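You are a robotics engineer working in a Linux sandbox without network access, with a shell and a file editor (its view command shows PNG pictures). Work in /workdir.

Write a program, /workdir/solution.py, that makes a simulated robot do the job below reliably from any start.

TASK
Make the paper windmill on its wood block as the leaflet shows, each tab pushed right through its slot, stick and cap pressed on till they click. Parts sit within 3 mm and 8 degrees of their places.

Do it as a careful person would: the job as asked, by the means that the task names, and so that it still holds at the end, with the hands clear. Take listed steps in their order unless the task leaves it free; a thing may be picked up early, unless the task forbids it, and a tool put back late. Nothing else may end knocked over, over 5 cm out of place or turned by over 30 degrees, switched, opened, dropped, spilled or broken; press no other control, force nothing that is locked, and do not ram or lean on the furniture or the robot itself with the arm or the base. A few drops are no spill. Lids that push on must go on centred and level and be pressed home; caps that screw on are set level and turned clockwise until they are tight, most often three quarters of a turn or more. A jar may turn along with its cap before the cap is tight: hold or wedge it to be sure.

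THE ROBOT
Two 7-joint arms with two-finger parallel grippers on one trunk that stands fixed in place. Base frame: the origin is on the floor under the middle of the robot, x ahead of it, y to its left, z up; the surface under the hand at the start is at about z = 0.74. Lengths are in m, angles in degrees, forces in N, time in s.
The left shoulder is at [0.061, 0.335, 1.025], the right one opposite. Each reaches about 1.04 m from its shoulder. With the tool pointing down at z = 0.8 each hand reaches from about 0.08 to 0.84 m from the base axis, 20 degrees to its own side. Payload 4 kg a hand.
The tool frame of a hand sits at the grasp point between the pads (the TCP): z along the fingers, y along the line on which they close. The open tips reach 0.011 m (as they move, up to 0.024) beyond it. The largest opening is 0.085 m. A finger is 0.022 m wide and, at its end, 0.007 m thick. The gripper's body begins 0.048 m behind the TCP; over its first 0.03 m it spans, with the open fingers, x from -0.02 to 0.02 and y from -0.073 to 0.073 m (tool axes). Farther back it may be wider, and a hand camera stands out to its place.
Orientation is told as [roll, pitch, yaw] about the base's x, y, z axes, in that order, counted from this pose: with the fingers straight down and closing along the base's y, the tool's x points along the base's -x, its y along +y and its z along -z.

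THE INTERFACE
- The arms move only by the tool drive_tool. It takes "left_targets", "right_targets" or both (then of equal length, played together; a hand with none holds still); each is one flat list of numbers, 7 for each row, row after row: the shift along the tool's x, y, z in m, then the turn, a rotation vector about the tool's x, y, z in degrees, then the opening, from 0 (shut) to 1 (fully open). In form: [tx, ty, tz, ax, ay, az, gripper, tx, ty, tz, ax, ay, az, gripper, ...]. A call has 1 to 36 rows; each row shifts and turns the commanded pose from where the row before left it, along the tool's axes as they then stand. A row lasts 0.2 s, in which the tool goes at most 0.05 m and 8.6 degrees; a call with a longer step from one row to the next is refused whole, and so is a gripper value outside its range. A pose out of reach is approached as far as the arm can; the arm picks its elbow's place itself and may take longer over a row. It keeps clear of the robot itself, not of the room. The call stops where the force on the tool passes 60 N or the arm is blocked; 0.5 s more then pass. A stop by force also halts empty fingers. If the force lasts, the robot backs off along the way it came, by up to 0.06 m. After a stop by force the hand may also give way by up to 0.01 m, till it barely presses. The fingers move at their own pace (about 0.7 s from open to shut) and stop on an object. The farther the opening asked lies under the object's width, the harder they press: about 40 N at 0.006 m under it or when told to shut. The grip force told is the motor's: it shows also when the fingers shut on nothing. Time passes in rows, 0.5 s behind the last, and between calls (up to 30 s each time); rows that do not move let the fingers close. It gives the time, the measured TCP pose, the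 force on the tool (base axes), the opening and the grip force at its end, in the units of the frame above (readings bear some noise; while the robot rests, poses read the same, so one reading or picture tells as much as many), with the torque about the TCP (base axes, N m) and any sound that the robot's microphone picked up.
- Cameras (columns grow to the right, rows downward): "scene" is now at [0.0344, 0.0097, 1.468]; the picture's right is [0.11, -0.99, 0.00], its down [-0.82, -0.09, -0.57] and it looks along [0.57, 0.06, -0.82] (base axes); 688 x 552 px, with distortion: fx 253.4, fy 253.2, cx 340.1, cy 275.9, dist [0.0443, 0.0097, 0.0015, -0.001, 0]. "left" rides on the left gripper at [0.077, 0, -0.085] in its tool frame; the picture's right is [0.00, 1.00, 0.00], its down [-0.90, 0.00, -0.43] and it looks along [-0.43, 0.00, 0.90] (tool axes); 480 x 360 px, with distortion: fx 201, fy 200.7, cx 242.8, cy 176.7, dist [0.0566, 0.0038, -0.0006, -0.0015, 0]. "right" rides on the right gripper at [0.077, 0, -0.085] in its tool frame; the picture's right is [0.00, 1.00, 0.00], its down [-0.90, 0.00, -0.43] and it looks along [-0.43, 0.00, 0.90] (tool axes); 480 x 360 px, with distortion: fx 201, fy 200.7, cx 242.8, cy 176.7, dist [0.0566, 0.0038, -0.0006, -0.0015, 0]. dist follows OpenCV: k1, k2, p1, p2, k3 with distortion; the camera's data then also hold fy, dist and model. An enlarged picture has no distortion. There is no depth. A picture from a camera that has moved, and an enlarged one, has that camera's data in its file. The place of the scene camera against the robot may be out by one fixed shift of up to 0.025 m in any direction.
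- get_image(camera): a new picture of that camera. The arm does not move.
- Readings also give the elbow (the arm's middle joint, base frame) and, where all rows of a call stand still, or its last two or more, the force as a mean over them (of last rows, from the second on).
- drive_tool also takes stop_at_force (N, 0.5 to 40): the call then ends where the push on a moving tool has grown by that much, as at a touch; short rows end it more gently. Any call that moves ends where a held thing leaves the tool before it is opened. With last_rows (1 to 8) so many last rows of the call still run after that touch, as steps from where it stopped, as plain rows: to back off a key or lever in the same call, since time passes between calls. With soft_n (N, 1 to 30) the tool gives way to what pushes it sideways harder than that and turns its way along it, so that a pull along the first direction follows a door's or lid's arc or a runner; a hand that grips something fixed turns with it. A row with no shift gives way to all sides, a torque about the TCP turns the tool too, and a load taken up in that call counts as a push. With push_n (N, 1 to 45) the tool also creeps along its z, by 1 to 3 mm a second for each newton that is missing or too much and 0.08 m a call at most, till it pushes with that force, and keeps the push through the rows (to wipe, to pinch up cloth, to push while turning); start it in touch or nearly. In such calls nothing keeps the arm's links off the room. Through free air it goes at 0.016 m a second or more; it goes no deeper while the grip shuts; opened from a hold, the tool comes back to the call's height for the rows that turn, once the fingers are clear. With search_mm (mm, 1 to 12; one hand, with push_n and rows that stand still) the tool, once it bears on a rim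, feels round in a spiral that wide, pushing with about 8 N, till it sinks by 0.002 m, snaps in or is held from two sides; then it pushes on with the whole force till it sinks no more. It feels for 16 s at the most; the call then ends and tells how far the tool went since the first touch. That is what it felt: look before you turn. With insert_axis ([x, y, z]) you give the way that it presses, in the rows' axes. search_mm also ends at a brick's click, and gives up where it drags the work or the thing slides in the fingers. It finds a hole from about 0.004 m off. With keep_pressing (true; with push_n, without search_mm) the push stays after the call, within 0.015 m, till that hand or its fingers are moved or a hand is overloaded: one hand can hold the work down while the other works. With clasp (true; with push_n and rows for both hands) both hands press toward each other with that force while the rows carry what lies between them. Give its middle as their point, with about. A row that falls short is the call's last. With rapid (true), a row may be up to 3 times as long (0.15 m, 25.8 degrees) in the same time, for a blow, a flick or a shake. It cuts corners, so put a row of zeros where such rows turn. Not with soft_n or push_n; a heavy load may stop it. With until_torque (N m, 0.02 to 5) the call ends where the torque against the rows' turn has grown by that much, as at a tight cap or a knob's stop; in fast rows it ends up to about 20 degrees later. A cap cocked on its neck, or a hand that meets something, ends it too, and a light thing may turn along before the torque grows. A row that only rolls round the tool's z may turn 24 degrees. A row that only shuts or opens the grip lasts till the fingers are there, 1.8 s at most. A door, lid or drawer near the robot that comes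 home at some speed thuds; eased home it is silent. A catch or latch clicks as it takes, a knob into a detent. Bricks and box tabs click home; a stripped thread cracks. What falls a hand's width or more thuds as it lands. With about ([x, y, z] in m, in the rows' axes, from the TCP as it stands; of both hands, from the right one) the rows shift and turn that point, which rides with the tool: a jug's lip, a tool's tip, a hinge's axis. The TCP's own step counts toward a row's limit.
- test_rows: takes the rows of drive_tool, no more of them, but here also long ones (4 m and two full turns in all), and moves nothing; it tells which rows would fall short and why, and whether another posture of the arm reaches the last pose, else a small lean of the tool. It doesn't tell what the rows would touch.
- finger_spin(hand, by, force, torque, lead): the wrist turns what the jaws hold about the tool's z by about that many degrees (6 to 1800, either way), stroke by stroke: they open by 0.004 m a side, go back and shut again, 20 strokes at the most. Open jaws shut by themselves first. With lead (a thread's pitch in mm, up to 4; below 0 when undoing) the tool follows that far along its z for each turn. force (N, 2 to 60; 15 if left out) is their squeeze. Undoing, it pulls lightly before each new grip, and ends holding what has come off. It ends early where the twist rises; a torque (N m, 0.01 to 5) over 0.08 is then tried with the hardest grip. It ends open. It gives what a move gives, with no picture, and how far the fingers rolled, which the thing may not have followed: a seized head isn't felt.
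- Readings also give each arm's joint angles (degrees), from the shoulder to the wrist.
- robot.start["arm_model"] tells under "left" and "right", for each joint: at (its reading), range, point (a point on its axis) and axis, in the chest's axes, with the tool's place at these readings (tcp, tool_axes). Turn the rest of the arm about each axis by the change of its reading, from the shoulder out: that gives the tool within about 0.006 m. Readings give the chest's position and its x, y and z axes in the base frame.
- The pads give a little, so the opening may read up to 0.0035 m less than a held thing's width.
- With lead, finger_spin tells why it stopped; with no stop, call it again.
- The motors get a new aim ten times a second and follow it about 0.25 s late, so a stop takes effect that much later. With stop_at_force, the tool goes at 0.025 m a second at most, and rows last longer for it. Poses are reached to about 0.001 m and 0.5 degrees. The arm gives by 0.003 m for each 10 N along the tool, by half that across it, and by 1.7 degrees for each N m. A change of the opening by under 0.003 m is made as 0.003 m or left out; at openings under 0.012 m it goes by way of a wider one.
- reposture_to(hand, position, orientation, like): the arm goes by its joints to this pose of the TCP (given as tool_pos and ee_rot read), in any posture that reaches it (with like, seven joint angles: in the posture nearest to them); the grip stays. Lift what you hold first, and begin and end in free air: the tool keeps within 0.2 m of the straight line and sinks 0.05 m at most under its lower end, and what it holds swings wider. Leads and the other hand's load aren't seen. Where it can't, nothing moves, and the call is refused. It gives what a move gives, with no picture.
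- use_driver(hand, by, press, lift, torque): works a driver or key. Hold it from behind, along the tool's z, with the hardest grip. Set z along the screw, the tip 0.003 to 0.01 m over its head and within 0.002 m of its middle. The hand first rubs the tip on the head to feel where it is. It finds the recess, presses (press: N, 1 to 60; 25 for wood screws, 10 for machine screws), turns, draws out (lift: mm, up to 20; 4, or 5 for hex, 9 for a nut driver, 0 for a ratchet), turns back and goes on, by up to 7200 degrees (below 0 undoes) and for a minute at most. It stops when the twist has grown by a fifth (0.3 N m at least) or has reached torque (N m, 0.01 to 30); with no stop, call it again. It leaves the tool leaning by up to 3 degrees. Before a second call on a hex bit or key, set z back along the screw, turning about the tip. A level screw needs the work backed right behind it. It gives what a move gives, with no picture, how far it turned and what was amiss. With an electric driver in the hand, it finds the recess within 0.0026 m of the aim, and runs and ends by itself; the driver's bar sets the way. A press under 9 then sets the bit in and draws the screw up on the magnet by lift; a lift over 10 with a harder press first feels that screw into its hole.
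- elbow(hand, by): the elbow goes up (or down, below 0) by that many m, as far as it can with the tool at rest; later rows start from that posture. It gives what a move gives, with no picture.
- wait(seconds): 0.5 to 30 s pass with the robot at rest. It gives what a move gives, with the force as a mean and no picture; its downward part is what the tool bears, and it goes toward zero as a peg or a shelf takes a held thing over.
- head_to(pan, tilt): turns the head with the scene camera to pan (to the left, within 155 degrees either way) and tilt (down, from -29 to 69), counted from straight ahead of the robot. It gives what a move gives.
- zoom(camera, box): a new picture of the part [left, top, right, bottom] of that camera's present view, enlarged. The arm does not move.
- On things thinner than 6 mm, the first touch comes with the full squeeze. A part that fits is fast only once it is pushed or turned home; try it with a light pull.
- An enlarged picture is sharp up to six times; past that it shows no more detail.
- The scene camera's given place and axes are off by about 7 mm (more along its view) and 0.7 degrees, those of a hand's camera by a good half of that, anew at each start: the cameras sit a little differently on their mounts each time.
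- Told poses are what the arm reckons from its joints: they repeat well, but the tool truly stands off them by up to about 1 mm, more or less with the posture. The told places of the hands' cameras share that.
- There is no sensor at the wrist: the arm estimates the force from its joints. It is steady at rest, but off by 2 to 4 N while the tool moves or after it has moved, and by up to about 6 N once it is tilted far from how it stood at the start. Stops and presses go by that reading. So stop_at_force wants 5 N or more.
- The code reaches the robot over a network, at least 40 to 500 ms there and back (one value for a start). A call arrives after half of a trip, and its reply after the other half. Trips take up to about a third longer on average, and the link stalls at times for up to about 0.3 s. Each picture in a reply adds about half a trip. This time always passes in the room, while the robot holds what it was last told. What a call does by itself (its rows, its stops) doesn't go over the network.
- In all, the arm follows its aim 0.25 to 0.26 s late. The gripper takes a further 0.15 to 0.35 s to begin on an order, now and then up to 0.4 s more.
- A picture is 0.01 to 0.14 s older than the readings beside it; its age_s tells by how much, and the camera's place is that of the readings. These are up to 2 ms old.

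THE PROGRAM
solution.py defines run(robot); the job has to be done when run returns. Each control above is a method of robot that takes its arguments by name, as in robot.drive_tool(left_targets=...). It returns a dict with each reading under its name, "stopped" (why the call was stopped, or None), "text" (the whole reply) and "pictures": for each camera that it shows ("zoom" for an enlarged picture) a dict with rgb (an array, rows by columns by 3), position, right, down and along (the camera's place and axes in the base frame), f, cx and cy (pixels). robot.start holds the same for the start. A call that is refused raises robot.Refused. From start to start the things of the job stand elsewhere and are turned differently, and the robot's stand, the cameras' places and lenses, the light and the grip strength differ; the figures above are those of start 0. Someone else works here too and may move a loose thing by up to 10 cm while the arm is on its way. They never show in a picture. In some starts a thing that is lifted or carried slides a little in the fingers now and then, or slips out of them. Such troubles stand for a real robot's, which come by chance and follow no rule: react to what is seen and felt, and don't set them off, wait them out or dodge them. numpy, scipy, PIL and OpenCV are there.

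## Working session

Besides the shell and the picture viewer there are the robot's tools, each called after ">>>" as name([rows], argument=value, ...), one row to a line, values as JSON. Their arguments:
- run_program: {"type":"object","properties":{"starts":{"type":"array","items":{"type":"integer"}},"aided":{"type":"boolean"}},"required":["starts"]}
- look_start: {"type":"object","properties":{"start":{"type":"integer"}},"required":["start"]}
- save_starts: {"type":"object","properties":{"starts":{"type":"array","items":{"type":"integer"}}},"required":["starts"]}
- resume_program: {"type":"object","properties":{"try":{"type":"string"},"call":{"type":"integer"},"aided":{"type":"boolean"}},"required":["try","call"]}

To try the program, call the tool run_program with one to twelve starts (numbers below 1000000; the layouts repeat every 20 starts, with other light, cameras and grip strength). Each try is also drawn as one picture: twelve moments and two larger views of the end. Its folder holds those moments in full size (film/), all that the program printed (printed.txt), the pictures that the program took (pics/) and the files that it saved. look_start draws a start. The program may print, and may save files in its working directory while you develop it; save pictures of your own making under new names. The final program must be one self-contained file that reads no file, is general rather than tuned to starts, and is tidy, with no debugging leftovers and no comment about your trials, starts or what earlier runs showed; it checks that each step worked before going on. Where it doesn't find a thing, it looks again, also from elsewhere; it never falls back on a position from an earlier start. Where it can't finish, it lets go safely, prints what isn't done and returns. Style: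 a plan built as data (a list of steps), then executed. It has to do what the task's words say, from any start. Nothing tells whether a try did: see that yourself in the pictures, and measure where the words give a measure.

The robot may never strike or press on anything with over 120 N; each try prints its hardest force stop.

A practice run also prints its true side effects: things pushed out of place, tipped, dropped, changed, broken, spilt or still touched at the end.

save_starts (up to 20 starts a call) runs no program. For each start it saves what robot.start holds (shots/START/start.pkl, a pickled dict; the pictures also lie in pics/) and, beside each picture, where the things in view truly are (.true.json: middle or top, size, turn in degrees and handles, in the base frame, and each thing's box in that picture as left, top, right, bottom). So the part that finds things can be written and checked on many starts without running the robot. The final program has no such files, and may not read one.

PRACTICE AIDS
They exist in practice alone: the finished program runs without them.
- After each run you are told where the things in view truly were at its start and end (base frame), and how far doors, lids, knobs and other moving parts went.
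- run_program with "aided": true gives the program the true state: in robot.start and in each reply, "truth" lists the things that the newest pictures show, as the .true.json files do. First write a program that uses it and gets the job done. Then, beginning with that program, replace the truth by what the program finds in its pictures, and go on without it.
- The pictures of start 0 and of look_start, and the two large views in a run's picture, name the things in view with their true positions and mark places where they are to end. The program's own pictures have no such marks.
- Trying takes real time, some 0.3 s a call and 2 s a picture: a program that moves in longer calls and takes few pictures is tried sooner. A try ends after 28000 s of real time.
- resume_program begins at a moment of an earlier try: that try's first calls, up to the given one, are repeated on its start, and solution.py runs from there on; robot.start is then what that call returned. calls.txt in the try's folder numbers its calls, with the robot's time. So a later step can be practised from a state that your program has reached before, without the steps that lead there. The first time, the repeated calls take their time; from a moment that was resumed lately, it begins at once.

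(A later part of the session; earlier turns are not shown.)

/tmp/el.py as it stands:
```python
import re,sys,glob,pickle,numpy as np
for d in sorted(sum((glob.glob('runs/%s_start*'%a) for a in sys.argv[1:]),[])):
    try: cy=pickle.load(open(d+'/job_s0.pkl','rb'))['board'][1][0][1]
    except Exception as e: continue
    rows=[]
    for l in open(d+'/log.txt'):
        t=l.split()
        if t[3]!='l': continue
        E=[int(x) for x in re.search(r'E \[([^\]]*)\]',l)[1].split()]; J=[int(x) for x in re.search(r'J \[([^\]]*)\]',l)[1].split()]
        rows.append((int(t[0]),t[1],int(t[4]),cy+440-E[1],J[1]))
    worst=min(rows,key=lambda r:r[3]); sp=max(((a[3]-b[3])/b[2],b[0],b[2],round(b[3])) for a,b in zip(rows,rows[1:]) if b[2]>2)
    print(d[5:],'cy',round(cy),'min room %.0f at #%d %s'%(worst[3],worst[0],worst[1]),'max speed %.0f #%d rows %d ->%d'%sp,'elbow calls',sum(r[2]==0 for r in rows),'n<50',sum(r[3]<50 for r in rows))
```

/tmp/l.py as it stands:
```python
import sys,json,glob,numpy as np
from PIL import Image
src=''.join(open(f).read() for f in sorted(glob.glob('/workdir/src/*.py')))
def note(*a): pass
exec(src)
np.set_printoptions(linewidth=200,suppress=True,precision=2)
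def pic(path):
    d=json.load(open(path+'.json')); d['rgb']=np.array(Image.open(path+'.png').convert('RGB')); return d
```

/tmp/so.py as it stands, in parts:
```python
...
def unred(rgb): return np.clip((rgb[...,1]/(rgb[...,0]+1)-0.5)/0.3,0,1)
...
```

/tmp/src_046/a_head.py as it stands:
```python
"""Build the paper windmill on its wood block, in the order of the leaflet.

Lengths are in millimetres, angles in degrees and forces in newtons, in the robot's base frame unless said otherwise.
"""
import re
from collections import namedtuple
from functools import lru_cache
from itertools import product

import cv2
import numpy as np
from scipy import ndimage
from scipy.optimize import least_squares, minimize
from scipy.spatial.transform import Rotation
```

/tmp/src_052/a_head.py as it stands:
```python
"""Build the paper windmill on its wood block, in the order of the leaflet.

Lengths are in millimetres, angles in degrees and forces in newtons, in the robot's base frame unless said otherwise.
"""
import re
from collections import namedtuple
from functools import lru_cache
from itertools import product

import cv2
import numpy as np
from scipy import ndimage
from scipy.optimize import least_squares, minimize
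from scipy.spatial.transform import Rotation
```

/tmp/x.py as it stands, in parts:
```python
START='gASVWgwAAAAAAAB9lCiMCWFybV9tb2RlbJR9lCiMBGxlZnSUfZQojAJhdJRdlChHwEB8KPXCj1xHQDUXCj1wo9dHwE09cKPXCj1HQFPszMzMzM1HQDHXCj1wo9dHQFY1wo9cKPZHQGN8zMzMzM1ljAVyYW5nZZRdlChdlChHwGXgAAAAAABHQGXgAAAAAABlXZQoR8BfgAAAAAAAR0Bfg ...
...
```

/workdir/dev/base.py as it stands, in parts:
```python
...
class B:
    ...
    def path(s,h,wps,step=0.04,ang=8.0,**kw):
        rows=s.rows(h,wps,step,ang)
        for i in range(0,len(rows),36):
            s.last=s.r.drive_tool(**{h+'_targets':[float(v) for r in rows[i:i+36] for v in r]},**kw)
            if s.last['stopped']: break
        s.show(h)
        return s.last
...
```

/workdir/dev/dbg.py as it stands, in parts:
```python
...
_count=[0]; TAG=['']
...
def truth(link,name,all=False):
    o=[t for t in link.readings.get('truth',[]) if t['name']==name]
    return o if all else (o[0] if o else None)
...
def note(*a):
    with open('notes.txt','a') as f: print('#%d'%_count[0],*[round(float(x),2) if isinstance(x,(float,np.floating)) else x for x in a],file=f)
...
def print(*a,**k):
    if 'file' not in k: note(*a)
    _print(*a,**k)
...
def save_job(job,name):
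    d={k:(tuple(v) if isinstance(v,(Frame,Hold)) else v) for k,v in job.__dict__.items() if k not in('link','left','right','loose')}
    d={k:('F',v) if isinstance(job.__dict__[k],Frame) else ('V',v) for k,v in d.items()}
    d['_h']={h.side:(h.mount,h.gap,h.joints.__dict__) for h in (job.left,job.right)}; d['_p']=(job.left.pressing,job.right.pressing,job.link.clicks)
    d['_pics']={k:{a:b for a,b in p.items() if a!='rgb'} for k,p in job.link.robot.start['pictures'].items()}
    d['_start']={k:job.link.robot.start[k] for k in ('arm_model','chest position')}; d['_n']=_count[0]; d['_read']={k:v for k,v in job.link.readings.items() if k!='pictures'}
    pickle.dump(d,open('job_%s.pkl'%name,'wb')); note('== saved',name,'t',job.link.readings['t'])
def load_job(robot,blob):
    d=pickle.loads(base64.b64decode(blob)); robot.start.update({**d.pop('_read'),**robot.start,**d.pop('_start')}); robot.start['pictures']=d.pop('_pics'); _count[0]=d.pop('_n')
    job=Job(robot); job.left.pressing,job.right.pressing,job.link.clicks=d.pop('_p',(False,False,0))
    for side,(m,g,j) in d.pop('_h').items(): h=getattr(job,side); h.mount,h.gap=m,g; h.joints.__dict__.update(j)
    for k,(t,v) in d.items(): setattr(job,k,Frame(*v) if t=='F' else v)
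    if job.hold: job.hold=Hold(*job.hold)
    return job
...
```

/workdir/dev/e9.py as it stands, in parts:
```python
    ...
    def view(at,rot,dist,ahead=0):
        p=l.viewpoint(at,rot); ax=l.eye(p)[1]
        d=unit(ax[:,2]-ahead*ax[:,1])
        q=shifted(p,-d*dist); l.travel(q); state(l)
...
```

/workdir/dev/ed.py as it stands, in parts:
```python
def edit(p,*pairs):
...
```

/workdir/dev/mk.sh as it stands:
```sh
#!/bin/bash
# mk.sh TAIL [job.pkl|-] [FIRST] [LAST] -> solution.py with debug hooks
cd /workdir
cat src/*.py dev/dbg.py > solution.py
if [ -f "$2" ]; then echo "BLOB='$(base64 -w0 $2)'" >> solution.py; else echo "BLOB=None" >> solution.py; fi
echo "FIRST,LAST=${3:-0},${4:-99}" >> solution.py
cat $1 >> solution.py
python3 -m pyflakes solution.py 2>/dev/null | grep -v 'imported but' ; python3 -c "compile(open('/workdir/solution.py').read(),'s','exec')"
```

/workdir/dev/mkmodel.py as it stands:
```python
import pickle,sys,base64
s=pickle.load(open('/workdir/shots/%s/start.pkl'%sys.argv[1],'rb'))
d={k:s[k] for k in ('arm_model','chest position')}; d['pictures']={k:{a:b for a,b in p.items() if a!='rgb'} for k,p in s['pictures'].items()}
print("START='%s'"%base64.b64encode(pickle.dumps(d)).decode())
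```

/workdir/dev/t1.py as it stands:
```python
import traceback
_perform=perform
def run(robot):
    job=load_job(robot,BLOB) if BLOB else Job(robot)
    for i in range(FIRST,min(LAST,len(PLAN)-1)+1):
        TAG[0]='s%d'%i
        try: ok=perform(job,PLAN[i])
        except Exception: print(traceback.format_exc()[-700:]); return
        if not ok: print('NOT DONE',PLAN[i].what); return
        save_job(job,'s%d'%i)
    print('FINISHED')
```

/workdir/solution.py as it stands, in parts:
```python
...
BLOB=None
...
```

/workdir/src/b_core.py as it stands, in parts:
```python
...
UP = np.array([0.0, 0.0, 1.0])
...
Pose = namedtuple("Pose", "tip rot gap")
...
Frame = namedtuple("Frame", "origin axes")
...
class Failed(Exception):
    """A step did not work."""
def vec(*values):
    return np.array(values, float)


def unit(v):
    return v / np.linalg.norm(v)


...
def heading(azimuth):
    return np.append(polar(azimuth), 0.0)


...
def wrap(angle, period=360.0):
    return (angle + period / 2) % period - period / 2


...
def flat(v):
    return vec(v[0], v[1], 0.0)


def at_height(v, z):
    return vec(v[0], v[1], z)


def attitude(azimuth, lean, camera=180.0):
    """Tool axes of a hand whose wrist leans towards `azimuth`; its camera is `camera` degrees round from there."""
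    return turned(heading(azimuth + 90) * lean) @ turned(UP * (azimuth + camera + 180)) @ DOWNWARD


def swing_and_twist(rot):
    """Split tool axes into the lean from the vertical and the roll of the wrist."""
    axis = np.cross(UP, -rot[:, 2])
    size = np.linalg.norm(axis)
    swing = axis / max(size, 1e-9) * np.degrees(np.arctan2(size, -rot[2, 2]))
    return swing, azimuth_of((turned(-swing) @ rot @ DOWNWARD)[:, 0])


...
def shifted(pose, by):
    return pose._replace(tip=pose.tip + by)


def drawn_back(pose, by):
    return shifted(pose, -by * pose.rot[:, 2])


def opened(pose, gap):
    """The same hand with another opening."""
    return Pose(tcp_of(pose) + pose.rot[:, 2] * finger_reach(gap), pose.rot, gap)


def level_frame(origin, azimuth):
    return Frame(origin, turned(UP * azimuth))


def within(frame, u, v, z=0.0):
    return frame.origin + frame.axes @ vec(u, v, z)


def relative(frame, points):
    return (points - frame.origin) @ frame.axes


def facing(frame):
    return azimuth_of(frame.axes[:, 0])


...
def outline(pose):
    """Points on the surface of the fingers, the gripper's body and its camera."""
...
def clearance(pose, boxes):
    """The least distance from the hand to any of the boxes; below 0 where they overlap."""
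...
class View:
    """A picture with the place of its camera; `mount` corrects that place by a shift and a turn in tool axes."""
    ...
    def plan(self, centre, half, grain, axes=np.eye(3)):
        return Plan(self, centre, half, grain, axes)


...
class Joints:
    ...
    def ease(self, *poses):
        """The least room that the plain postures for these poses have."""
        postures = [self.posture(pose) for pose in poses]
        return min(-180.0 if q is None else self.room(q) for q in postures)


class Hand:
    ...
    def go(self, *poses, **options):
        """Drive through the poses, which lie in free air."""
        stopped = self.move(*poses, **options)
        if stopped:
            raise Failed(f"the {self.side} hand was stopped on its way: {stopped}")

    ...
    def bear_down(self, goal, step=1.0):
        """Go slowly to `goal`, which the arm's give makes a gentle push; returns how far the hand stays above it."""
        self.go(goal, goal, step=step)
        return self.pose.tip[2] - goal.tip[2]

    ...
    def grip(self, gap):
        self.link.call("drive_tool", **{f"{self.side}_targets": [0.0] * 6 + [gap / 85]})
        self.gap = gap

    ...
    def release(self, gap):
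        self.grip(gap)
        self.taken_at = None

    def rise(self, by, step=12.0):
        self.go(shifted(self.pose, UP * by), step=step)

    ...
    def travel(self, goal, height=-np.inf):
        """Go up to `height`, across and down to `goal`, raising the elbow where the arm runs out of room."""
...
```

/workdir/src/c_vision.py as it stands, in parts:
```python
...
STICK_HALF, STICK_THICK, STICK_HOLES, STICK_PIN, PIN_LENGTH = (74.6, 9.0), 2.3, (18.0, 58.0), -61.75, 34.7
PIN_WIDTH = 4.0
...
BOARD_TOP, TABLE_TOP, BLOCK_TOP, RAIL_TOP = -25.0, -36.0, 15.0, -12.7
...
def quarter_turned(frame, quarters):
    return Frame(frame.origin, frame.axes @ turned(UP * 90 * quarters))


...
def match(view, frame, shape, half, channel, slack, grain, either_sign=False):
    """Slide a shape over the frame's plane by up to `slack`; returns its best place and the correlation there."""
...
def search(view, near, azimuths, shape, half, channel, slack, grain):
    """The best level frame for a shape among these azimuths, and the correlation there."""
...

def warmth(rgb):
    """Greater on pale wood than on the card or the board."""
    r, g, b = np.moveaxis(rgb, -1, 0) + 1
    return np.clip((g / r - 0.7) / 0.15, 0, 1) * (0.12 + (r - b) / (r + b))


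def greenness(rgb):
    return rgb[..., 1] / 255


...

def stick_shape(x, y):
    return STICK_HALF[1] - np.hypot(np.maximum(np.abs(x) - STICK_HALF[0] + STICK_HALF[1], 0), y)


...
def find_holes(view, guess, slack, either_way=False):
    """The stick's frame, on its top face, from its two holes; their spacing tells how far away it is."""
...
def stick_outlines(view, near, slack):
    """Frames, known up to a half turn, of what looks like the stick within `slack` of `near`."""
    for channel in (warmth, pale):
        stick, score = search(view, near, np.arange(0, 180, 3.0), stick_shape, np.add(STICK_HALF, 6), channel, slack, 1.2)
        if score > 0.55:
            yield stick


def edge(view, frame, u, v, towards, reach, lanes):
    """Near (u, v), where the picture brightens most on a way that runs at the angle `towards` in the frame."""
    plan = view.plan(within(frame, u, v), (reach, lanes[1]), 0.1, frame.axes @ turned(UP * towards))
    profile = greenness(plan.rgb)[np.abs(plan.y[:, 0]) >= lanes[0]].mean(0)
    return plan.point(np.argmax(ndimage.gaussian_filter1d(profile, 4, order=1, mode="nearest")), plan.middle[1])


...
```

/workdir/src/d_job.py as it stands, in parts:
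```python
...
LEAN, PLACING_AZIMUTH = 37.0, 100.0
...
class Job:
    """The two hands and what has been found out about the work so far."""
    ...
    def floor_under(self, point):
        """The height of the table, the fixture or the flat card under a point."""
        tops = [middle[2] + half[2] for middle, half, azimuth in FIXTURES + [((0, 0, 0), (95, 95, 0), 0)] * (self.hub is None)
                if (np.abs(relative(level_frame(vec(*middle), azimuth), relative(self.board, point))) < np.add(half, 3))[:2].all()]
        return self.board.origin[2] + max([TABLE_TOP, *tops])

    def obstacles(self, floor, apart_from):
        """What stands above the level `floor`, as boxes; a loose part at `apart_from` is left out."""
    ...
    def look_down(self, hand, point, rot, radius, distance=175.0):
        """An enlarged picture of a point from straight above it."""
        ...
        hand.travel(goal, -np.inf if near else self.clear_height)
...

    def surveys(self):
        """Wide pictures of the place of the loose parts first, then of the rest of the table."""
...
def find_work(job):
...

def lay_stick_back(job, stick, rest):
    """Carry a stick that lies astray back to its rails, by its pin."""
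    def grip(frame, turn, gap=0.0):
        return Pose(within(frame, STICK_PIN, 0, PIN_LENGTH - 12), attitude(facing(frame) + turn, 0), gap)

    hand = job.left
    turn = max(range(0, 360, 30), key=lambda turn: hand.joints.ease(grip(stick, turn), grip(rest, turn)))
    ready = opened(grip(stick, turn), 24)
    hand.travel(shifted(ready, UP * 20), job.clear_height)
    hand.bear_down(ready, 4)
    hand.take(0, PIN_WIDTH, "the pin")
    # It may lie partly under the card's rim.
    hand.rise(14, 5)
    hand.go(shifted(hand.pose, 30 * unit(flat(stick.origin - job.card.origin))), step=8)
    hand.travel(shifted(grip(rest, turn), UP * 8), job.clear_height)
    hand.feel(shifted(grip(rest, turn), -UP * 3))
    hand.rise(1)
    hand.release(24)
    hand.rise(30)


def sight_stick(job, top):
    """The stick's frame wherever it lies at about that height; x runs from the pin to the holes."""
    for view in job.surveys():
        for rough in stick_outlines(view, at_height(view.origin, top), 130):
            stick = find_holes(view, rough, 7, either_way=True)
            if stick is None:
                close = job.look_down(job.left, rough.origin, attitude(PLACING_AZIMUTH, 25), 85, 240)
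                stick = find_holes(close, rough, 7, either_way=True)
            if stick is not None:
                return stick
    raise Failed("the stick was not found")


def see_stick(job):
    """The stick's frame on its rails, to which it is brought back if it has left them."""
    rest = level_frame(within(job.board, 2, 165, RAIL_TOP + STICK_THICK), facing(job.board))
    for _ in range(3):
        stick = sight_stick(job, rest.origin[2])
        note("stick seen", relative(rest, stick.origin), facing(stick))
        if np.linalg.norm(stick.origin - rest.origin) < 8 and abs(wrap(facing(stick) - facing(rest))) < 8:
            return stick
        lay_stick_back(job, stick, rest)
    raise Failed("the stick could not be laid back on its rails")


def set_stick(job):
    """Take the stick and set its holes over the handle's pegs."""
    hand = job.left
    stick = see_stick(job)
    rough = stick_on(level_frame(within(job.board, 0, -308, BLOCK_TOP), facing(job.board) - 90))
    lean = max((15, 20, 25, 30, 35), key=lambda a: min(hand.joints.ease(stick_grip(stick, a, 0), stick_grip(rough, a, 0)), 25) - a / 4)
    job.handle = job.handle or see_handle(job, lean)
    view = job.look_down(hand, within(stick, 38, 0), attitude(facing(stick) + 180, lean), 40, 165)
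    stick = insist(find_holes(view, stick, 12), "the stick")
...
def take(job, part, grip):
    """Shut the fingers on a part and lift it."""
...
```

View /tmp/m.png

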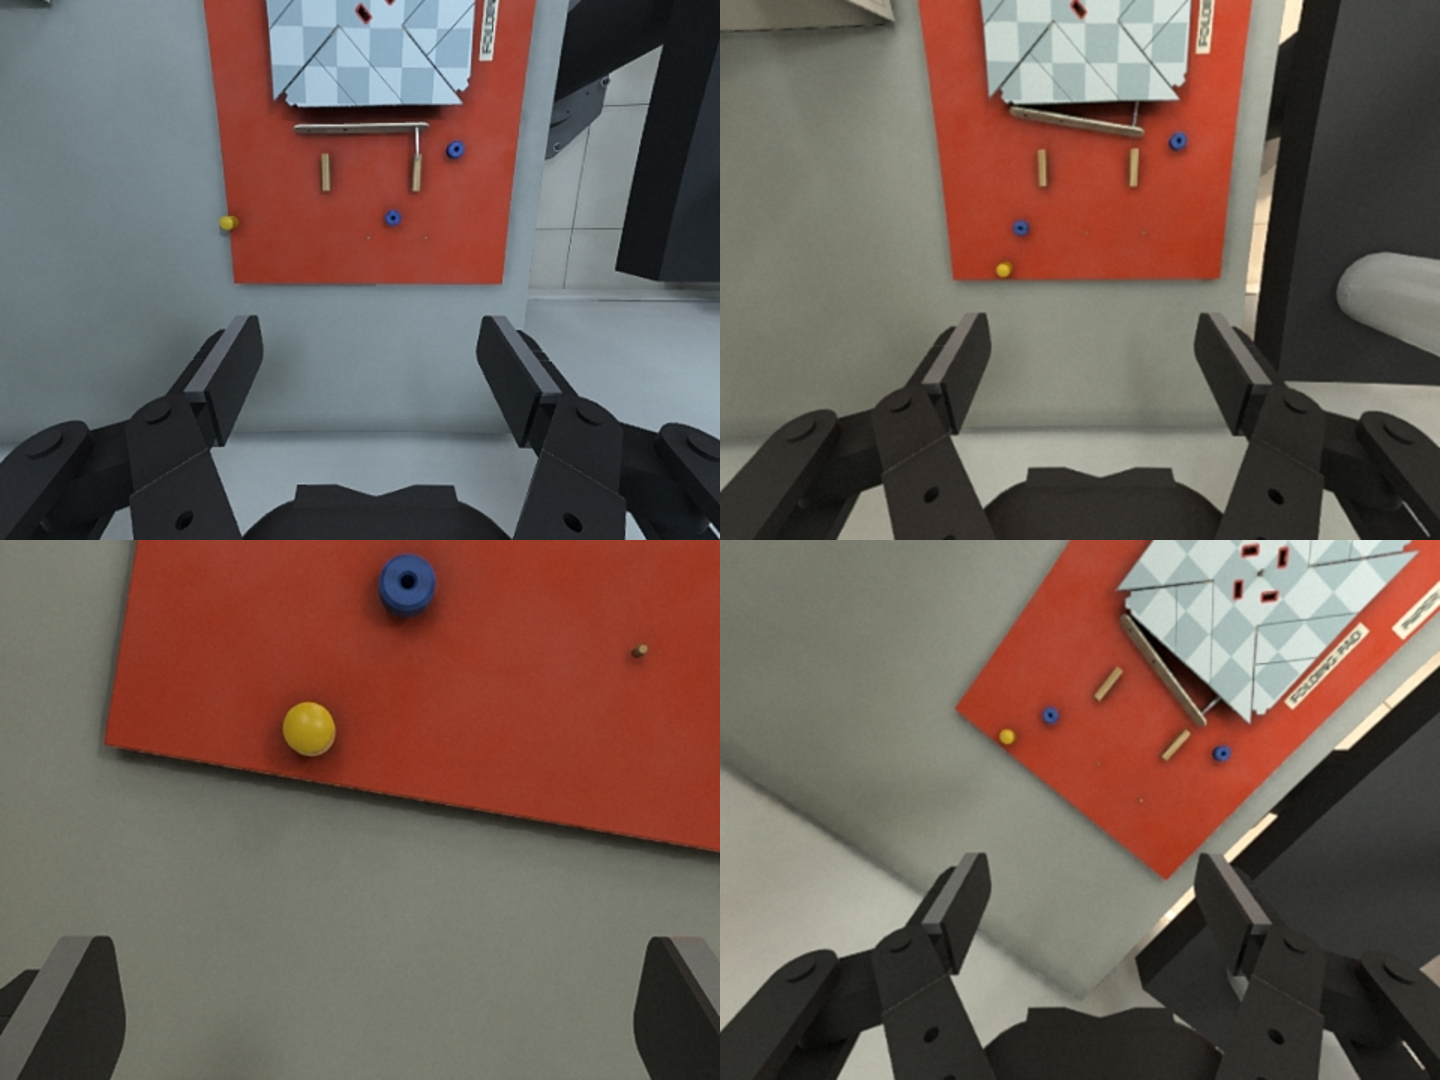

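```bash
cd /workdir && cat dev/ed.py && python3 - <<'E'
import sys; sys.path.insert(0,'dev')
from ed import edit
edit('src/c_vision.py',
('''def greenness(rgb):''','''def unred(rgb):
    """0 on the board, 1 on wood and metal, in light and in shadow."""
    return np.clip((rgb[..., 1] / (rgb[..., 0] + 1) - 0.5) / 0.3, 0, 1)


def greenness(rgb):'''),
('''def stick_shape(x, y):
    return STICK_HALF[1] - np.hypot(np.maximum(np.abs(x) - STICK_HALF[0] + STICK_HALF[1], 0), y)
''','''def stick_shape(x, y, half=STICK_HALF[1]):
    return half - np.hypot(np.maximum(np.abs(x) - STICK_HALF[0] + half, 0), y)
'''),
('''    """Frames, known up to a half turn, of what looks like the stick within `slack` of `near`."""
    for channel in (warmth, pale):
        stick, score = search(view, near, np.arange(0, 180, 3.0), stick_shape, np.add(STICK_HALF, 6), channel, slack, 1.2)
        if score > 0.55:
            yield stick
''','''    """Frames, known up to a half turn, of what looks like the stick, flat or on its edge; the likeliest comes first."""
    found = [search(view, near, np.arange(0, 180, 3.0), partial(stick_shape, half=half), (STICK_HALF[0] + 6, half + 8),
                    lambda rgb: ndimage.white_tophat(channel(rgb), 25), slack, 1.2)
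             for channel, half in ((unred, STICK_HALF[1]), (warmth, STICK_HALF[1]), (unred, 4))]
    note("outlines", *[(stick.origin[:2].round(), round(facing(stick)), round(float(score), 2)) for stick, score in found])
    return [stick for stick, score in sorted(found, key=lambda outline: -outline[1]) if score > 0.66]
'''))
edit('src/a_head.py',('from functools import lru_cache','from functools import lru_cache, partial'))
E
grep -n "pale" src/*.py
cat > dev/x15.py <<'E'
def run(robot):
    if BLOB: job=load_job(robot,BLOB)
    else:
        robot.start.update(pickle.loads(base64.b64decode(START))); job=Job(robot); job.left.gap=12; job.left.grip(28); job.left.rise(90)
        TAG[0]='s0'; find_work(job); save_job(job,'drop'); print('call',_count[0])
    TAG[0]='survey'; view=next(job.surveys()); t=truth(job.link,'pinned stick'); print(1000*np.array(t['centre'])-job.board.origin,t)
    TAG[0]='close'
    for rough in stick_outlines(view,at_height(view.origin,job.board.origin[2]-10),130)[:1]:
        close=job.look_down(job.left,rough.origin,attitude(PLACING_AZIMUTH,25),85,240); pickle.dump(tuple(rough),open('rough.pkl','wb'))
        s=find_holes(close,rough,7,True); print('rough',rough.origin-job.board.origin,facing(rough),s and (s.origin-job.board.origin,facing(s)))
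E
(python3 dev/mkmodel.py 115; cat dev/x15.py) > /tmp/x.py; dev/mk.sh /tmp/x.py -
```

```text
def edit(p,*pairs):
    s=open(p).read()
    for a,b in pairs:
        if isinstance(a,tuple):
            i=s.index(a[0]); j=s.index(a[1],i) if a[1] else len(s); s=s[:i]+b+s[j:]
        else:
            assert s.count(a)==1,(p,a,s.count(a)); s=s.replace(a,b)
    open(p,'w').write(s)
src/c_vision.py:110:def pale(rgb):
src/c_vision.py:111:    """1 on pale wood, 0 on the board and on dark wood."""
src/c_vision.py:116:    """Greater on pale wood than on the card or the board."""
```

>>> resume_program(try="061_start115", call=31, aided=true)

```text
start 115: the program ran to its end; ended at 98 s after 20 calls; force stops 0; side effects: none; picture: runs/065_start115/film.png
truly, at the start (base frame, m): hub bead middle [0.504, 0.248, 0.757], turned -136.0 degrees; hub bead middle [0.321, 0.152, 0.757], turned -20.0 degrees; windmill card middle [0.425, 0.015, 0.776], turned -45.0 degrees; pinned stick middle [0.427, 0.18, 0.781], turned 0.0 degrees; pin cap middle [0.527, 0.299, 0.76], turned 151.0 degrees; windmill card first tip middle [0.511, -0.039, 0.776], turned to -0.0 degrees (shut 149.0, open 0.0); windmill card first vane middle [0.497, 0.001, 0.776], turned to -0.0 degrees (shut 80.0, open 0.0); windmill card fourth vane middle [0.411, -0.057, 0.776], turned to -0.0 degrees (shut 80.0, open 0.0); paper windmill leaflet middle [0.74, -0.165, 0.873], turned -85.0 degrees; paper windmill board middle [0.425, -0.105, 0.765], turned -90.0 degrees; windmill card fourth tip middle [0.371, -0.071, 0.776], turned to -0.0 degrees (shut 149.0, open 0.0); windmill card second vane middle [0.439, 0.087, 0.776], turned to -0.0 degrees (shut 80.0, open 0.0); windmill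 card second tip middle [0.479, 0.101, 0.776], turned to -0.0 degrees (shut 149.0, open 0.0); windmill card third vane middle [0.353, 0.029, 0.776], turned to -0.0 degrees (shut 80.0, open 0.0); windmill card third tip middle [0.339, 0.069, 0.776], turned to -0.0 degrees (shut 149.0, open 0.0); bamboo handle middle [0.425, -0.398, 0.791], turned -90.0 degrees
truly, at the end (base frame, m): hub bead middle [0.504, 0.248, 0.757], turned -136.0 degrees; hub bead middle [0.321, 0.152, 0.757], turned -20.0 degrees; windmill card middle [0.425, 0.015, 0.776], turned -46.0 degrees; pinned stick middle [0.431, 0.115, 0.757], turned -9.0 degrees; pin cap middle [0.527, 0.299, 0.76], turned 151.0 degrees; windmill card second vane middle [0.44, 0.087, 0.776], turned to -0.8 degrees (shut 80.0, open 0.0); windmill card second tip middle [0.48, 0.101, 0.775], turned to -0.8 degrees (shut 149.0, open 0.0); windmill card third tip middle [0.339, 0.071, 0.776], turned to -0.0 degrees (shut 149.0, open 0.0); windmill card third vane middle [0.353, 0.03, 0.776], turned to -0.0 degrees (shut 80.0, open 0.0); windmill card first vane middle [0.496, 0.0, 0.776], turned to -0.0 degrees (shut 80.0, open 0.0); windmill card first tip middle [0.51, -0.04, 0.776], turned to -0.0 degrees (shut 149.0, open 0.0); windmill card fourth vane middle [0.41, -0.056, 0.776], turned to -0.0 degrees (shut 80.0, open 0.0); windmill card fourth tip middle [0.369, -0.07, 0.776], turned to -0.0 degrees (shut 149.0, open 0.0); bamboo handle middle [0.425, -0.398, 0.791], turned -90.0 degrees; paper windmill board middle [0.425, -0.105, 0.765], turned -90.0 degrees
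truly, parts that move: windmill card first tip turns from 149 (shut) to 0 (open) degrees: -0 at the start, -0 to -0 on the way, -0 at the end; windmill card first vane turns from 80 (shut) to 0 (open) degrees: -0 at the start, -0 to -0 on the way, -0 at the end; windmill card fourth vane turns from 80 (shut) to 0 (open) degrees: -0 at the start, -0 to -0 on the way, -0 at the end; windmill card fourth tip turns from 149 (shut) to 0 (open) degrees: -0 at the start, -0 to -0 on the way, -0 at the end; windmill card second vane turns from 80 (shut) to 0 (open) degrees: -0 at the start, -0.8 to -0 on the way, -0.8 at the end; windmill card second tip turns from 149 (shut) to 0 (open) degrees: -0 at the start, -0.8 to -0 on the way, -0.8 at the end; windmill card third vane turns from 80 (shut) to 0 (open) degrees: -0 at the start, -0 to -0 on the way, -0 at the end; windmill card third tip turns from 149 (shut) to 0 (open) degrees: -0 at the start, -0 to -0 on the way, -0 at the end
call 16
[  6.   100.91 -19.62] {'name': 'pinned stick', 'centre': [0.431, 0.115, 0.757], 'size': [0.149, 0.018, 0.037], 'yaw': -9.0, 'tilt': 102, 'foot_top_z': [0.744, 0.769]}
rough [ 10.06 115.29 -10.  ] 169.8825763463974 None
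```

```bash
cd /workdir; dev/mk.sh dev/x15.py runs/064_start60/job_drop.pkl; tail -3 runs/065_start115/calls.txt | cut -c1-200; grep -n "" runs/065_start115/calls.txt | sed -n '44,50p' | cut -c1-160
```

```text
49 92.8 s get_image
50 97.5 s drive_tool
51 97.7 s zoom
44:44 86.3 s elbow
45:45 87.8 s drive_tool
46:46 89.1 s drive_tool
47:47 89.3 s zoom
48:48 92.6 s drive_tool
49:49 92.8 s get_image
50:50 97.5 s drive_tool
```

>>> resume_program(try="064_start60", call=28, aided=true)

```text
start 60: the program ran to its end; ended at 63 s after 6 calls; force stops 0; side effects: none; picture: runs/066_start60/film.png
truly, at the start (base frame, m): hub bead middle [0.427, 0.305, 0.757], turned -91.0 degrees; hub bead middle [0.496, 0.381, 0.757], turned -14.0 degrees; windmill card middle [0.525, 0.165, 0.776], turned -45.0 degrees; pinned stick middle [0.527, 0.33, 0.781], turned 0.0 degrees; pin cap middle [0.691, 0.388, 0.76], turned 146.0 degrees; windmill card fourth tip middle [0.471, 0.079, 0.776], turned to -0.0 degrees (shut 149.0, open 0.0); windmill card fourth vane middle [0.511, 0.093, 0.776], turned to -0.0 degrees (shut 80.0, open 0.0); windmill card second vane middle [0.539, 0.237, 0.776], turned to -0.0 degrees (shut 80.0, open 0.0); windmill card second tip middle [0.579, 0.251, 0.776], turned to -0.0 degrees (shut 149.0, open 0.0); windmill card third tip middle [0.439, 0.219, 0.776], turned to -0.0 degrees (shut 149.0, open 0.0); windmill card third vane middle [0.453, 0.179, 0.776], turned to -0.0 degrees (shut 80.0, open 0.0); paper windmill board middle [0.525, 0.045, 0.765], turned -90.0 degrees; windmill card first tip middle [0.611, 0.111, 0.776], turned to -0.0 degrees (shut 149.0, open 0.0); windmill card first vane middle [0.597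, 0.151, 0.776], turned to -0.0 degrees (shut 80.0, open 0.0); bamboo handle middle [0.525, -0.248, 0.791], turned -90.0 degrees
truly, at the end (base frame, m): hub bead middle [0.427, 0.305, 0.757], turned -91.0 degrees; hub bead middle [0.496, 0.381, 0.757], turned -14.0 degrees; windmill card middle [0.525, 0.164, 0.776], turned -46.0 degrees; pinned stick middle [0.534, 0.3, 0.763], turned 1.0 degrees; pin cap middle [0.691, 0.388, 0.76], turned 146.0 degrees; windmill card second vane middle [0.54, 0.236, 0.776], turned to -0.7 degrees (shut 80.0, open 0.0); windmill card second tip middle [0.58, 0.25, 0.775], turned to -0.1 degrees (shut 149.0, open 0.0); windmill card third tip middle [0.439, 0.219, 0.776], turned to -0.0 degrees (shut 149.0, open 0.0); windmill card third vane middle [0.453, 0.179, 0.776], turned to -0.0 degrees (shut 80.0, open 0.0); windmill card first vane middle [0.596, 0.149, 0.776], turned to -0.0 degrees (shut 80.0, open 0.0); windmill card first tip middle [0.611, 0.109, 0.776], turned to -0.0 degrees (shut 149.0, open 0.0); windmill card fourth vane middle [0.51, 0.092, 0.776], turned to -0.0 degrees (shut 80.0, open 0.0); windmill card fourth tip middle [0.47, 0.078, 0.776], turned to -0.0 degrees (shut 149.0, open 0.0); paper windmill board middle [0.525, 0.045, 0.765], turned -90.0 degrees; bamboo handle middle [0.525, -0.248, 0.791], turned -90.0 degrees
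truly, parts that move: windmill card fourth tip turns from 149 (shut) to 0 (open) degrees: -0 at the start, -0 to -0 on the way, -0 at the end; windmill card fourth vane turns from 80 (shut) to 0 (open) degrees: -0 at the start, -0 to -0 on the way, -0 at the end; windmill card second vane turns from 80 (shut) to 0 (open) degrees: -0 at the start, -0.7 to -0 on the way, -0.7 at the end; windmill card second tip turns from 149 (shut) to 0 (open) degrees: -0 at the start, -0.1 to -0 on the way, -0.1 at the end; windmill card third tip turns from 149 (shut) to 0 (open) degrees: -0 at the start, -0 to -0 on the way, -0 at the end; windmill card third vane turns from 80 (shut) to 0 (open) degrees: -0 at the start, -0 to -0 on the way, -0 at the end; windmill card first tip turns from 149 (shut) to 0 (open) degrees: -0 at the start, -0 to -0 on the way, -0 at the end; windmill card first vane turns from 80 (shut) to 0 (open) degrees: -0 at the start, -0 to -0 on the way, -0 at the end
[  7.89 135.97 -13.16] {'name': 'pinned stick', 'centre': [0.534, 0.3, 0.763], 'size': [0.149, 0.018, 0.037], 'yaw': 1.0, 'tilt': 80, 'foot_top_z': [0.751, 0.775]}
rough [  9.3  117.87 -10.  ] 0.0 None
```

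```bash
cd /workdir && cat > /tmp/cl.py <<'E'
exec(open('/tmp/l.py').read())
import pickle
def load(d,j):
    P=pickle.load(open(j+'/job_drop.pkl','rb')); b=Frame(*P['board'][1])
    v=pickle.load(open(sorted(glob.glob(d+'/v/*close.pkl'))[-1],'rb')); return View(v['pic'],v['tool'],P['_h']['left'][0]),Frame(*pickle.load(open(d+'/rough.pkl','rb'))),b
cases=[load('runs/065_start115','runs/065_start115'),load('runs/066_start60','runs/064_start60')]
if __name__=='__main__':
    ims=[np.clip(V.plan(r.origin,(95,45),0.15,r.axes).rgb,0,255).astype(np.uint8) for V,r,b in cases]
    Image.fromarray(np.vstack(ims)).save('/tmp/m.png')
E
python3 /tmp/cl.py
```

```text
(no output)
```

View /tmp/m.png

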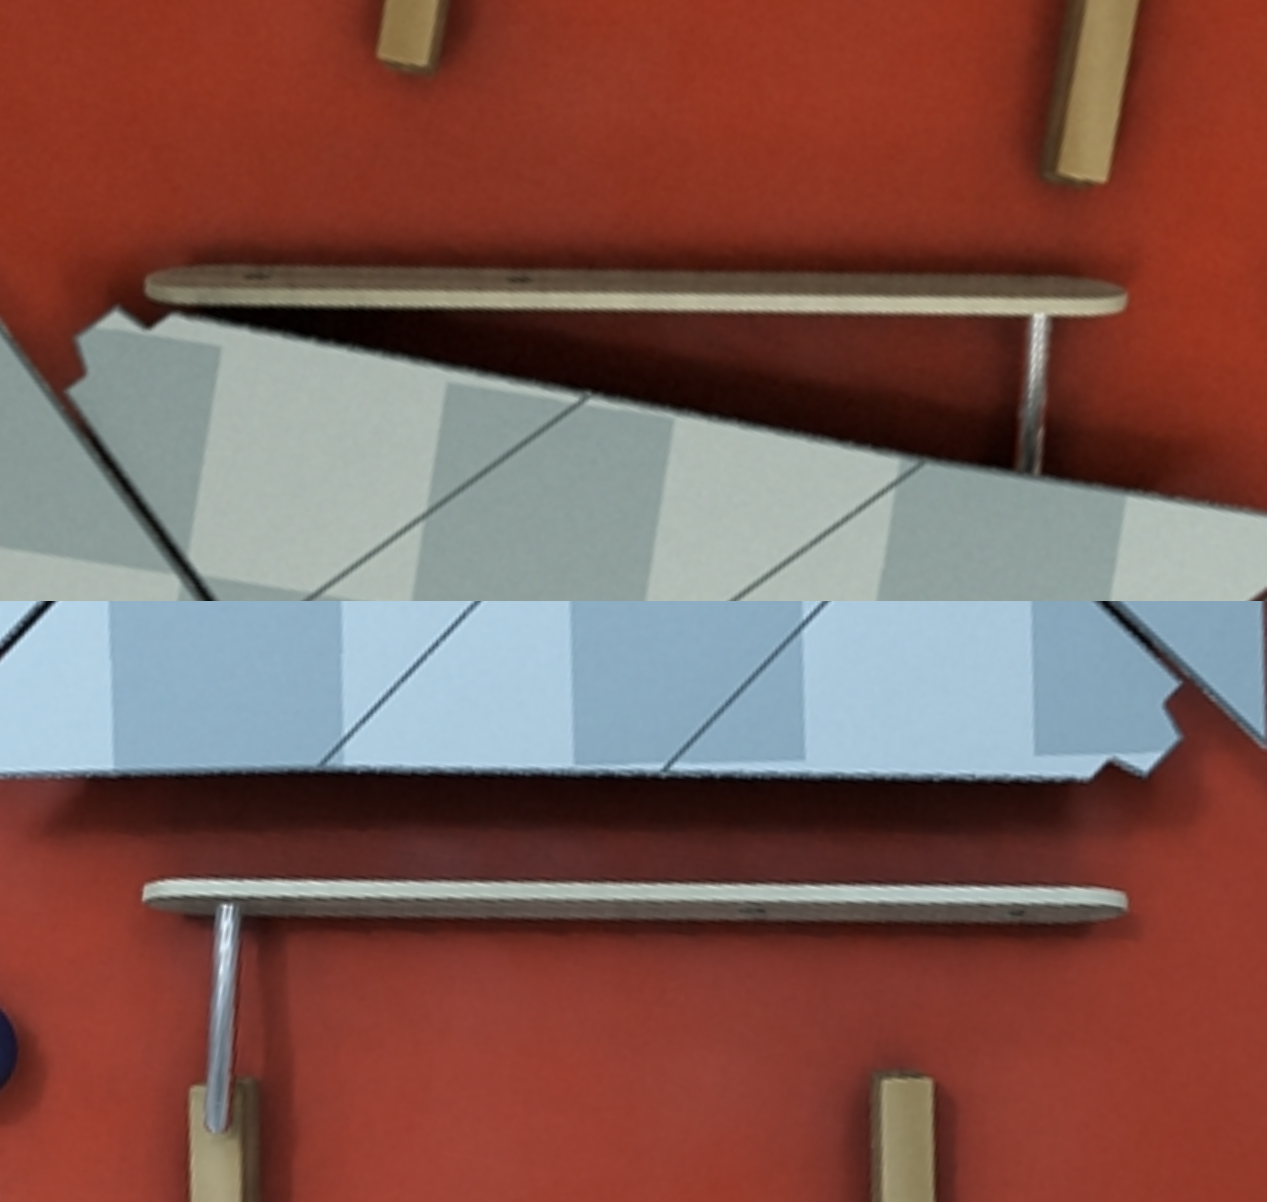

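```bash
cd /workdir && python3 - <<'E'
import sys; sys.path.insert(0,'dev')
from ed import edit
edit('src/c_vision.py',
(('def pale(rgb):','def warmth'),''),
('''def edge(view, frame''','''def find_on_edge(view, rough):
    """The frame of a stick that lies on its edge, or None; x runs the way that its pin points."""
    def shape(x, y):
        return np.maximum(3 - np.abs(x + 4), np.minimum(PIN_WIDTH / 2 - np.abs(y), x + 4))

    found = []
    for quarters, end in product((1, 3), (STICK_PIN, -STICK_PIN)):
        stick = quarter_turned(rough, quarters)
        joint, score = match(view, Frame(within(stick, 4, end), stick.axes), shape, 10, unred, 6, 0.3)
        found.append((score, Frame(joint - stick.axes @ vec(4, end, 0), stick.axes)))
    note("on edge", *[score for score, _ in found])
    score, stick = max(found, key=lambda rating: rating[0])
    return stick if score > 0.8 else None


def edge(view, frame'''))
E
cat > /tmp/cl2.py <<'E'
__name__='x'
exec(open('/tmp/cl.py').read())
def note(*a): print(*a)
for V,r,b in cases:
    s=find_on_edge(V,r); print(s and (s.origin-b.origin,facing(s)))
E
python3 /tmp/cl2.py
```

```text
on edge 0.95815337 0.0 0.0 0.0
(array([ 11.29, 115.58, -10.  ]), np.float64(-100.11742365360263))
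on edge 0.0 0.9588851 0.0 0.0
(array([  9.89, 117.16, -10.  ]), np.float64(89.99999999999999))
```

```bash
cd /workdir && python3 - <<'E'
import sys; sys.path.insert(0,'dev')
from ed import edit
edit('src/d_job.py',
('''def lay_stick_back(job, stick, rest):''','''def lift_out(job, stick):
    """Lift the stick a little and draw it away from the card, under whose rim it may lie."""
    job.left.rise(14, 5)
    job.left.go(shifted(job.left.pose, 30 * unit(flat(stick.origin - job.card.origin))), step=8)


def roll_stick_over(job, stick):
    """Take a stick that lies on its edge by its faces, and tip it on to its back on the card."""
    hand, floor = job.left, job.floor_under(stick.origin)
    boxes, middle = job.obstacles(floor, stick.origin), at_height(stick.origin, floor + STICK_HALF[1] + 2)

    def grip(along, lean, camera):
        return Pose(middle + along * stick.axes[:, 1], attitude(facing(stick) + 180, lean, camera), 12.0)

    def merit(choice):
        return min(clearance(grip(*choice), boxes), hand.joints.ease(grip(*choice)) / 4, 3)

    def tipped(azimuth):
        rot = attitude(azimuth, 55, choice[2])
        pose = Pose(job.card.origin + 30 * heading(azimuth) + rot @ ready.rot.T @ (ready.tip - middle), rot, ready.gap)
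        return opened(shifted(pose, UP * (job.card.origin[2] + 1.5 - outline(pose)[:, 2].min())), 0)

    choice = max(product((0, -20, 20, -40, 40), (0, -20, 20), (90, -90)), key=merit)
    ready = grip(*choice)
    down = max(map(tipped, range(0, 360, 30)), key=hand.joints.ease)
    note("roll", choice, merit(choice), swing_and_twist(down.rot), hand.joints.ease(down))
    hand.travel(drawn_back(ready, 30), job.clear_height)
    hand.bear_down(ready, 4)
    hand.take(0, STICK_THICK, "the stick")
    note("blade", hand.pose.tip - ready.tip, hand.width)
    lift_out(job, stick)
    hand.travel(shifted(down, UP * 15), job.clear_height)
    hand.bear_down(down, 4)
    hand.release(ready.gap)
    hand.go(drawn_back(hand.pose, 40), step=6)


def lay_stick_back(job, stick, rest):'''),
('''    # It may lie partly under the card's rim.
    hand.rise(14, 5)
    hand.go(shifted(hand.pose, 30 * unit(flat(stick.origin - job.card.origin))), step=8)
''','''    lift_out(job, stick)
'''),
(('def sight_stick(job, top):','def set_stick'),'''def sight_stick(job, top):
    """The stick's frame wherever it lies at about that height, and whether it lies on its back.

    On its back, x runs from the pin to the holes.
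    """
    for view in job.surveys():
        for rough in stick_outlines(view, at_height(view.origin, top), 130):
            close = job.look_down(job.left, rough.origin, attitude(PLACING_AZIMUTH, 25), 85, 240)
            on_back = find_holes(close, rough, 7, either_way=True)
            stick = on_back or find_on_edge(close, rough)
            if stick is not None:
                return stick, on_back is not None
    raise Failed("the stick was not found")


def see_stick(job):
    """The stick's frame on its rails, to which it is brought back if it has left them."""
    rest = level_frame(within(job.board, 2, 165, RAIL_TOP + STICK_THICK), facing(job.board))
    for _ in range(4):
        stick, on_back = sight_stick(job, rest.origin[2])
        note("stick seen", relative(rest, stick.origin), facing(stick), on_back, truth(job.link, "pinned stick"))
        if not on_back:
            roll_stick_over(job, stick)
        elif np.linalg.norm(stick.origin - rest.origin) > 8 or abs(wrap(facing(stick) - facing(rest))) > 8:
            lay_stick_back(job, stick, rest)
        else:
            return stick
    raise Failed("the stick could not be laid back on its rails")


'''))
E
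dev/mk.sh dev/t1.py runs/065_start115/job_drop.pkl 1 2
```

```text
(no output)
```

>>> resume_program(try="065_start115", call=47, aided=true)

```text
start 115: the program ran to its end; ended at 226 s after 71 calls; force stops 0; side effects: none; picture: runs/067_start115/film.png
truly, at the start (base frame, m): hub bead middle [0.504, 0.248, 0.757], turned -136.0 degrees; hub bead middle [0.321, 0.152, 0.757], turned -20.0 degrees; windmill card middle [0.425, 0.015, 0.776], turned -45.0 degrees; pinned stick middle [0.427, 0.18, 0.781], turned 0.0 degrees; pin cap middle [0.527, 0.299, 0.76], turned 151.0 degrees; windmill card first tip middle [0.511, -0.039, 0.776], turned to -0.0 degrees (shut 149.0, open 0.0); windmill card first vane middle [0.497, 0.001, 0.776], turned to -0.0 degrees (shut 80.0, open 0.0); windmill card fourth vane middle [0.411, -0.057, 0.776], turned to -0.0 degrees (shut 80.0, open 0.0); paper windmill leaflet middle [0.74, -0.165, 0.873], turned -85.0 degrees; paper windmill board middle [0.425, -0.105, 0.765], turned -90.0 degrees; windmill card fourth tip middle [0.371, -0.071, 0.776], turned to -0.0 degrees (shut 149.0, open 0.0); windmill card second vane middle [0.439, 0.087, 0.776], turned to -0.0 degrees (shut 80.0, open 0.0); windmill card second tip middle [0.479, 0.101, 0.776], turned to -0.0 degrees (shut 149.0, open 0.0); windmill card third vane middle [0.353, 0.029, 0.776], turned to -0.0 degrees (shut 80.0, open 0.0); windmill card third tip middle [0.339, 0.069, 0.776], turned to -0.0 degrees (shut 149.0, open 0.0); bamboo handle middle [0.425, -0.398, 0.791], turned -90.0 degrees
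truly, at the end (base frame, m): hub bead middle [0.504, 0.248, 0.757], turned -136.0 degrees; hub bead middle [0.321, 0.152, 0.757], turned -20.0 degrees; windmill card middle [0.425, 0.015, 0.776], turned -46.0 degrees; pinned stick middle [0.425, -0.287, 0.81], turned -90.0 degrees; pin cap middle [0.527, 0.299, 0.76], turned 151.0 degrees; bamboo handle middle [0.425, -0.398, 0.791], turned -90.0 degrees; paper windmill board middle [0.425, -0.105, 0.765], turned -90.0 degrees; windmill card fourth tip middle [0.369, -0.07, 0.776], turned to -0.0 degrees (shut 149.0, open 0.0); windmill card fourth vane middle [0.41, -0.056, 0.776], turned to -0.0 degrees (shut 80.0, open 0.0); windmill card first vane middle [0.496, 0.0, 0.776], turned to -0.0 degrees (shut 80.0, open 0.0); paper windmill leaflet middle [0.74, -0.165, 0.873], turned -85.0 degrees; windmill card third vane middle [0.353, 0.03, 0.776], turned to -0.3 degrees (shut 80.0, open 0.0); windmill card third tip middle [0.339, 0.071, 0.776], turned to -0.0 degrees (shut 149.0, open 0.0); windmill card second vane middle [0.44, 0.087, 0.776], turned to -0.7 degrees (shut 80.0, open 0.0); windmill card second tip middle [0.48, 0.101, 0.775], turned to -0.7 degrees (shut 149.0, open 0.0)
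truly, parts that move: windmill card first tip turns from 149 (shut) to 0 (open) degrees: -0 at the start, -0 to -0 on the way, -0 at the end; windmill card first vane turns from 80 (shut) to 0 (open) degrees: -0 at the start, -0 to -0 on the way, -0 at the end; windmill card fourth vane turns from 80 (shut) to 0 (open) degrees: -0 at the start, -0 to -0 on the way, -0 at the end; windmill card fourth tip turns from 149 (shut) to 0 (open) degrees: -0 at the start, -0 to -0 on the way, -0 at the end; windmill card second vane turns from 80 (shut) to 0 (open) degrees: -0 at the start, -0.8 to -0 on the way, -0.7 at the end; windmill card second tip turns from 149 (shut) to 0 (open) degrees: -0 at the start, -0.8 to -0 on the way, -0.7 at the end; windmill card third vane turns from 80 (shut) to 0 (open) degrees: -0 at the start, -0.3 to -0 on the way, -0.3 at the end; windmill card third tip turns from 149 (shut) to 0 (open) degrees: -0 at the start, -0 to -0 on the way, -0 at the end
FINISHED
```

```bash
cd /workdir && cut -c1-260 runs/067_start115/notes.txt; python3 /tmp/el.py 067 2>&1 | tail -3; dev/mk.sh dev/t1.py runs/064_start60/job_drop.pkl 1 2
```

```text
#18 outlines (array([435., 128.]), 170, 0.7) (array([436., 127.]), 169, 0.6) (array([435., 129.]), 170, 0.82)
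#20 on edge 0.96 0.0 0.0 0.71
#20 stick seen [  6.45 -49.18   0.  ] -99.94 False {'name': 'pinned stick', 'centre': [0.431, 0.115, 0.757], 'size': [0.149, 0.018, 0.037], 'yaw': -9.0, 'tilt': 102, 'foot_top_z': [0.744, 0.769]}
#20 roll (-40, 20, -90) 3 (array([ 27.5 , -47.63,   0.  ]), np.float64(-59.999999999999986)) 44.5
#23 blade [-0.51  0.33 -0.04] 2.3
#34 outlines (array([501., 236.]), 66, 0.38) (array([351.,  79.]), 113, 0.37) (array([372., 139.]), 89, 0.43)
#36 outlines (array([502., 237.]), 66, 0.38) (array([334., 321.]), 0, 0.36) (array([476., 154.]), 90, 0.43)
#38 outlines (array([307.,  32.]), 89, 0.67) (array([400.,  -6.]), 120, 0.79) (array([369., 129.]), 83, 0.41)
#40 stick seen [ -25.78 -184.97   13.65] 119.47 True {'name': 'pinned stick', 'centre': [0.4, -0.004, 0.795], 'size': [0.149, 0.018, 0.037], 'yaw': 120.0, 'tilt': 0, 'foot_top_z': [0.776, 0.813]}
#53 outlines (array([435., 176.]), 177, 0.82) (array([435., 176.]), 177, 0.74) (array([434., 171.]), 177, 0.45)
#55 stick seen [ 3.76 -1.49  1.06] -1.57 True {'name': 'pinned stick', 'centre': [0.433, 0.179, 0.781], 'size': [0.149, 0.018, 0.037], 'yaw': -1.0, 'tilt': 0, 'foot_top_z': [0.763, 0.8]}
#60 stick [434.12 177.89 766.3 ] -1.6 lean 15
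#66 in hand [-0.78  0.36 -2.93] -1.18
#68 stick down [ 0.85 -0.39  5.84] [-1.   0.4  8.5] 0
#71 in hand [1.45 0.09 0.57] -0.07
#73 stick down [ 0.29 -0.79  6.02] [-1.3  0.5 11. ] 0
#76 in hand [0.35 0.29 1.31] -0.02
#78 stick down [ 0.36 -0.91  2.14] [-2.3  0.7  6.3] 0
#81 == saved s1 t 214.7
#84 press 5 [ 0.3  -0.87  1.19] [ 0.7  1.7 11.7] 0
#85 press 7 [ 0.55 -1.25  0.71] [-1.   3.6 19. ] 0
#86 press 8.5 [ 0.32 -1.07 -0.25] [-1.5  6.1 27.4] 1
#87 pressed [ 0.62 -1.25 30.36]
#87 == saved s2 t 226.0
#87 FINISHED
```

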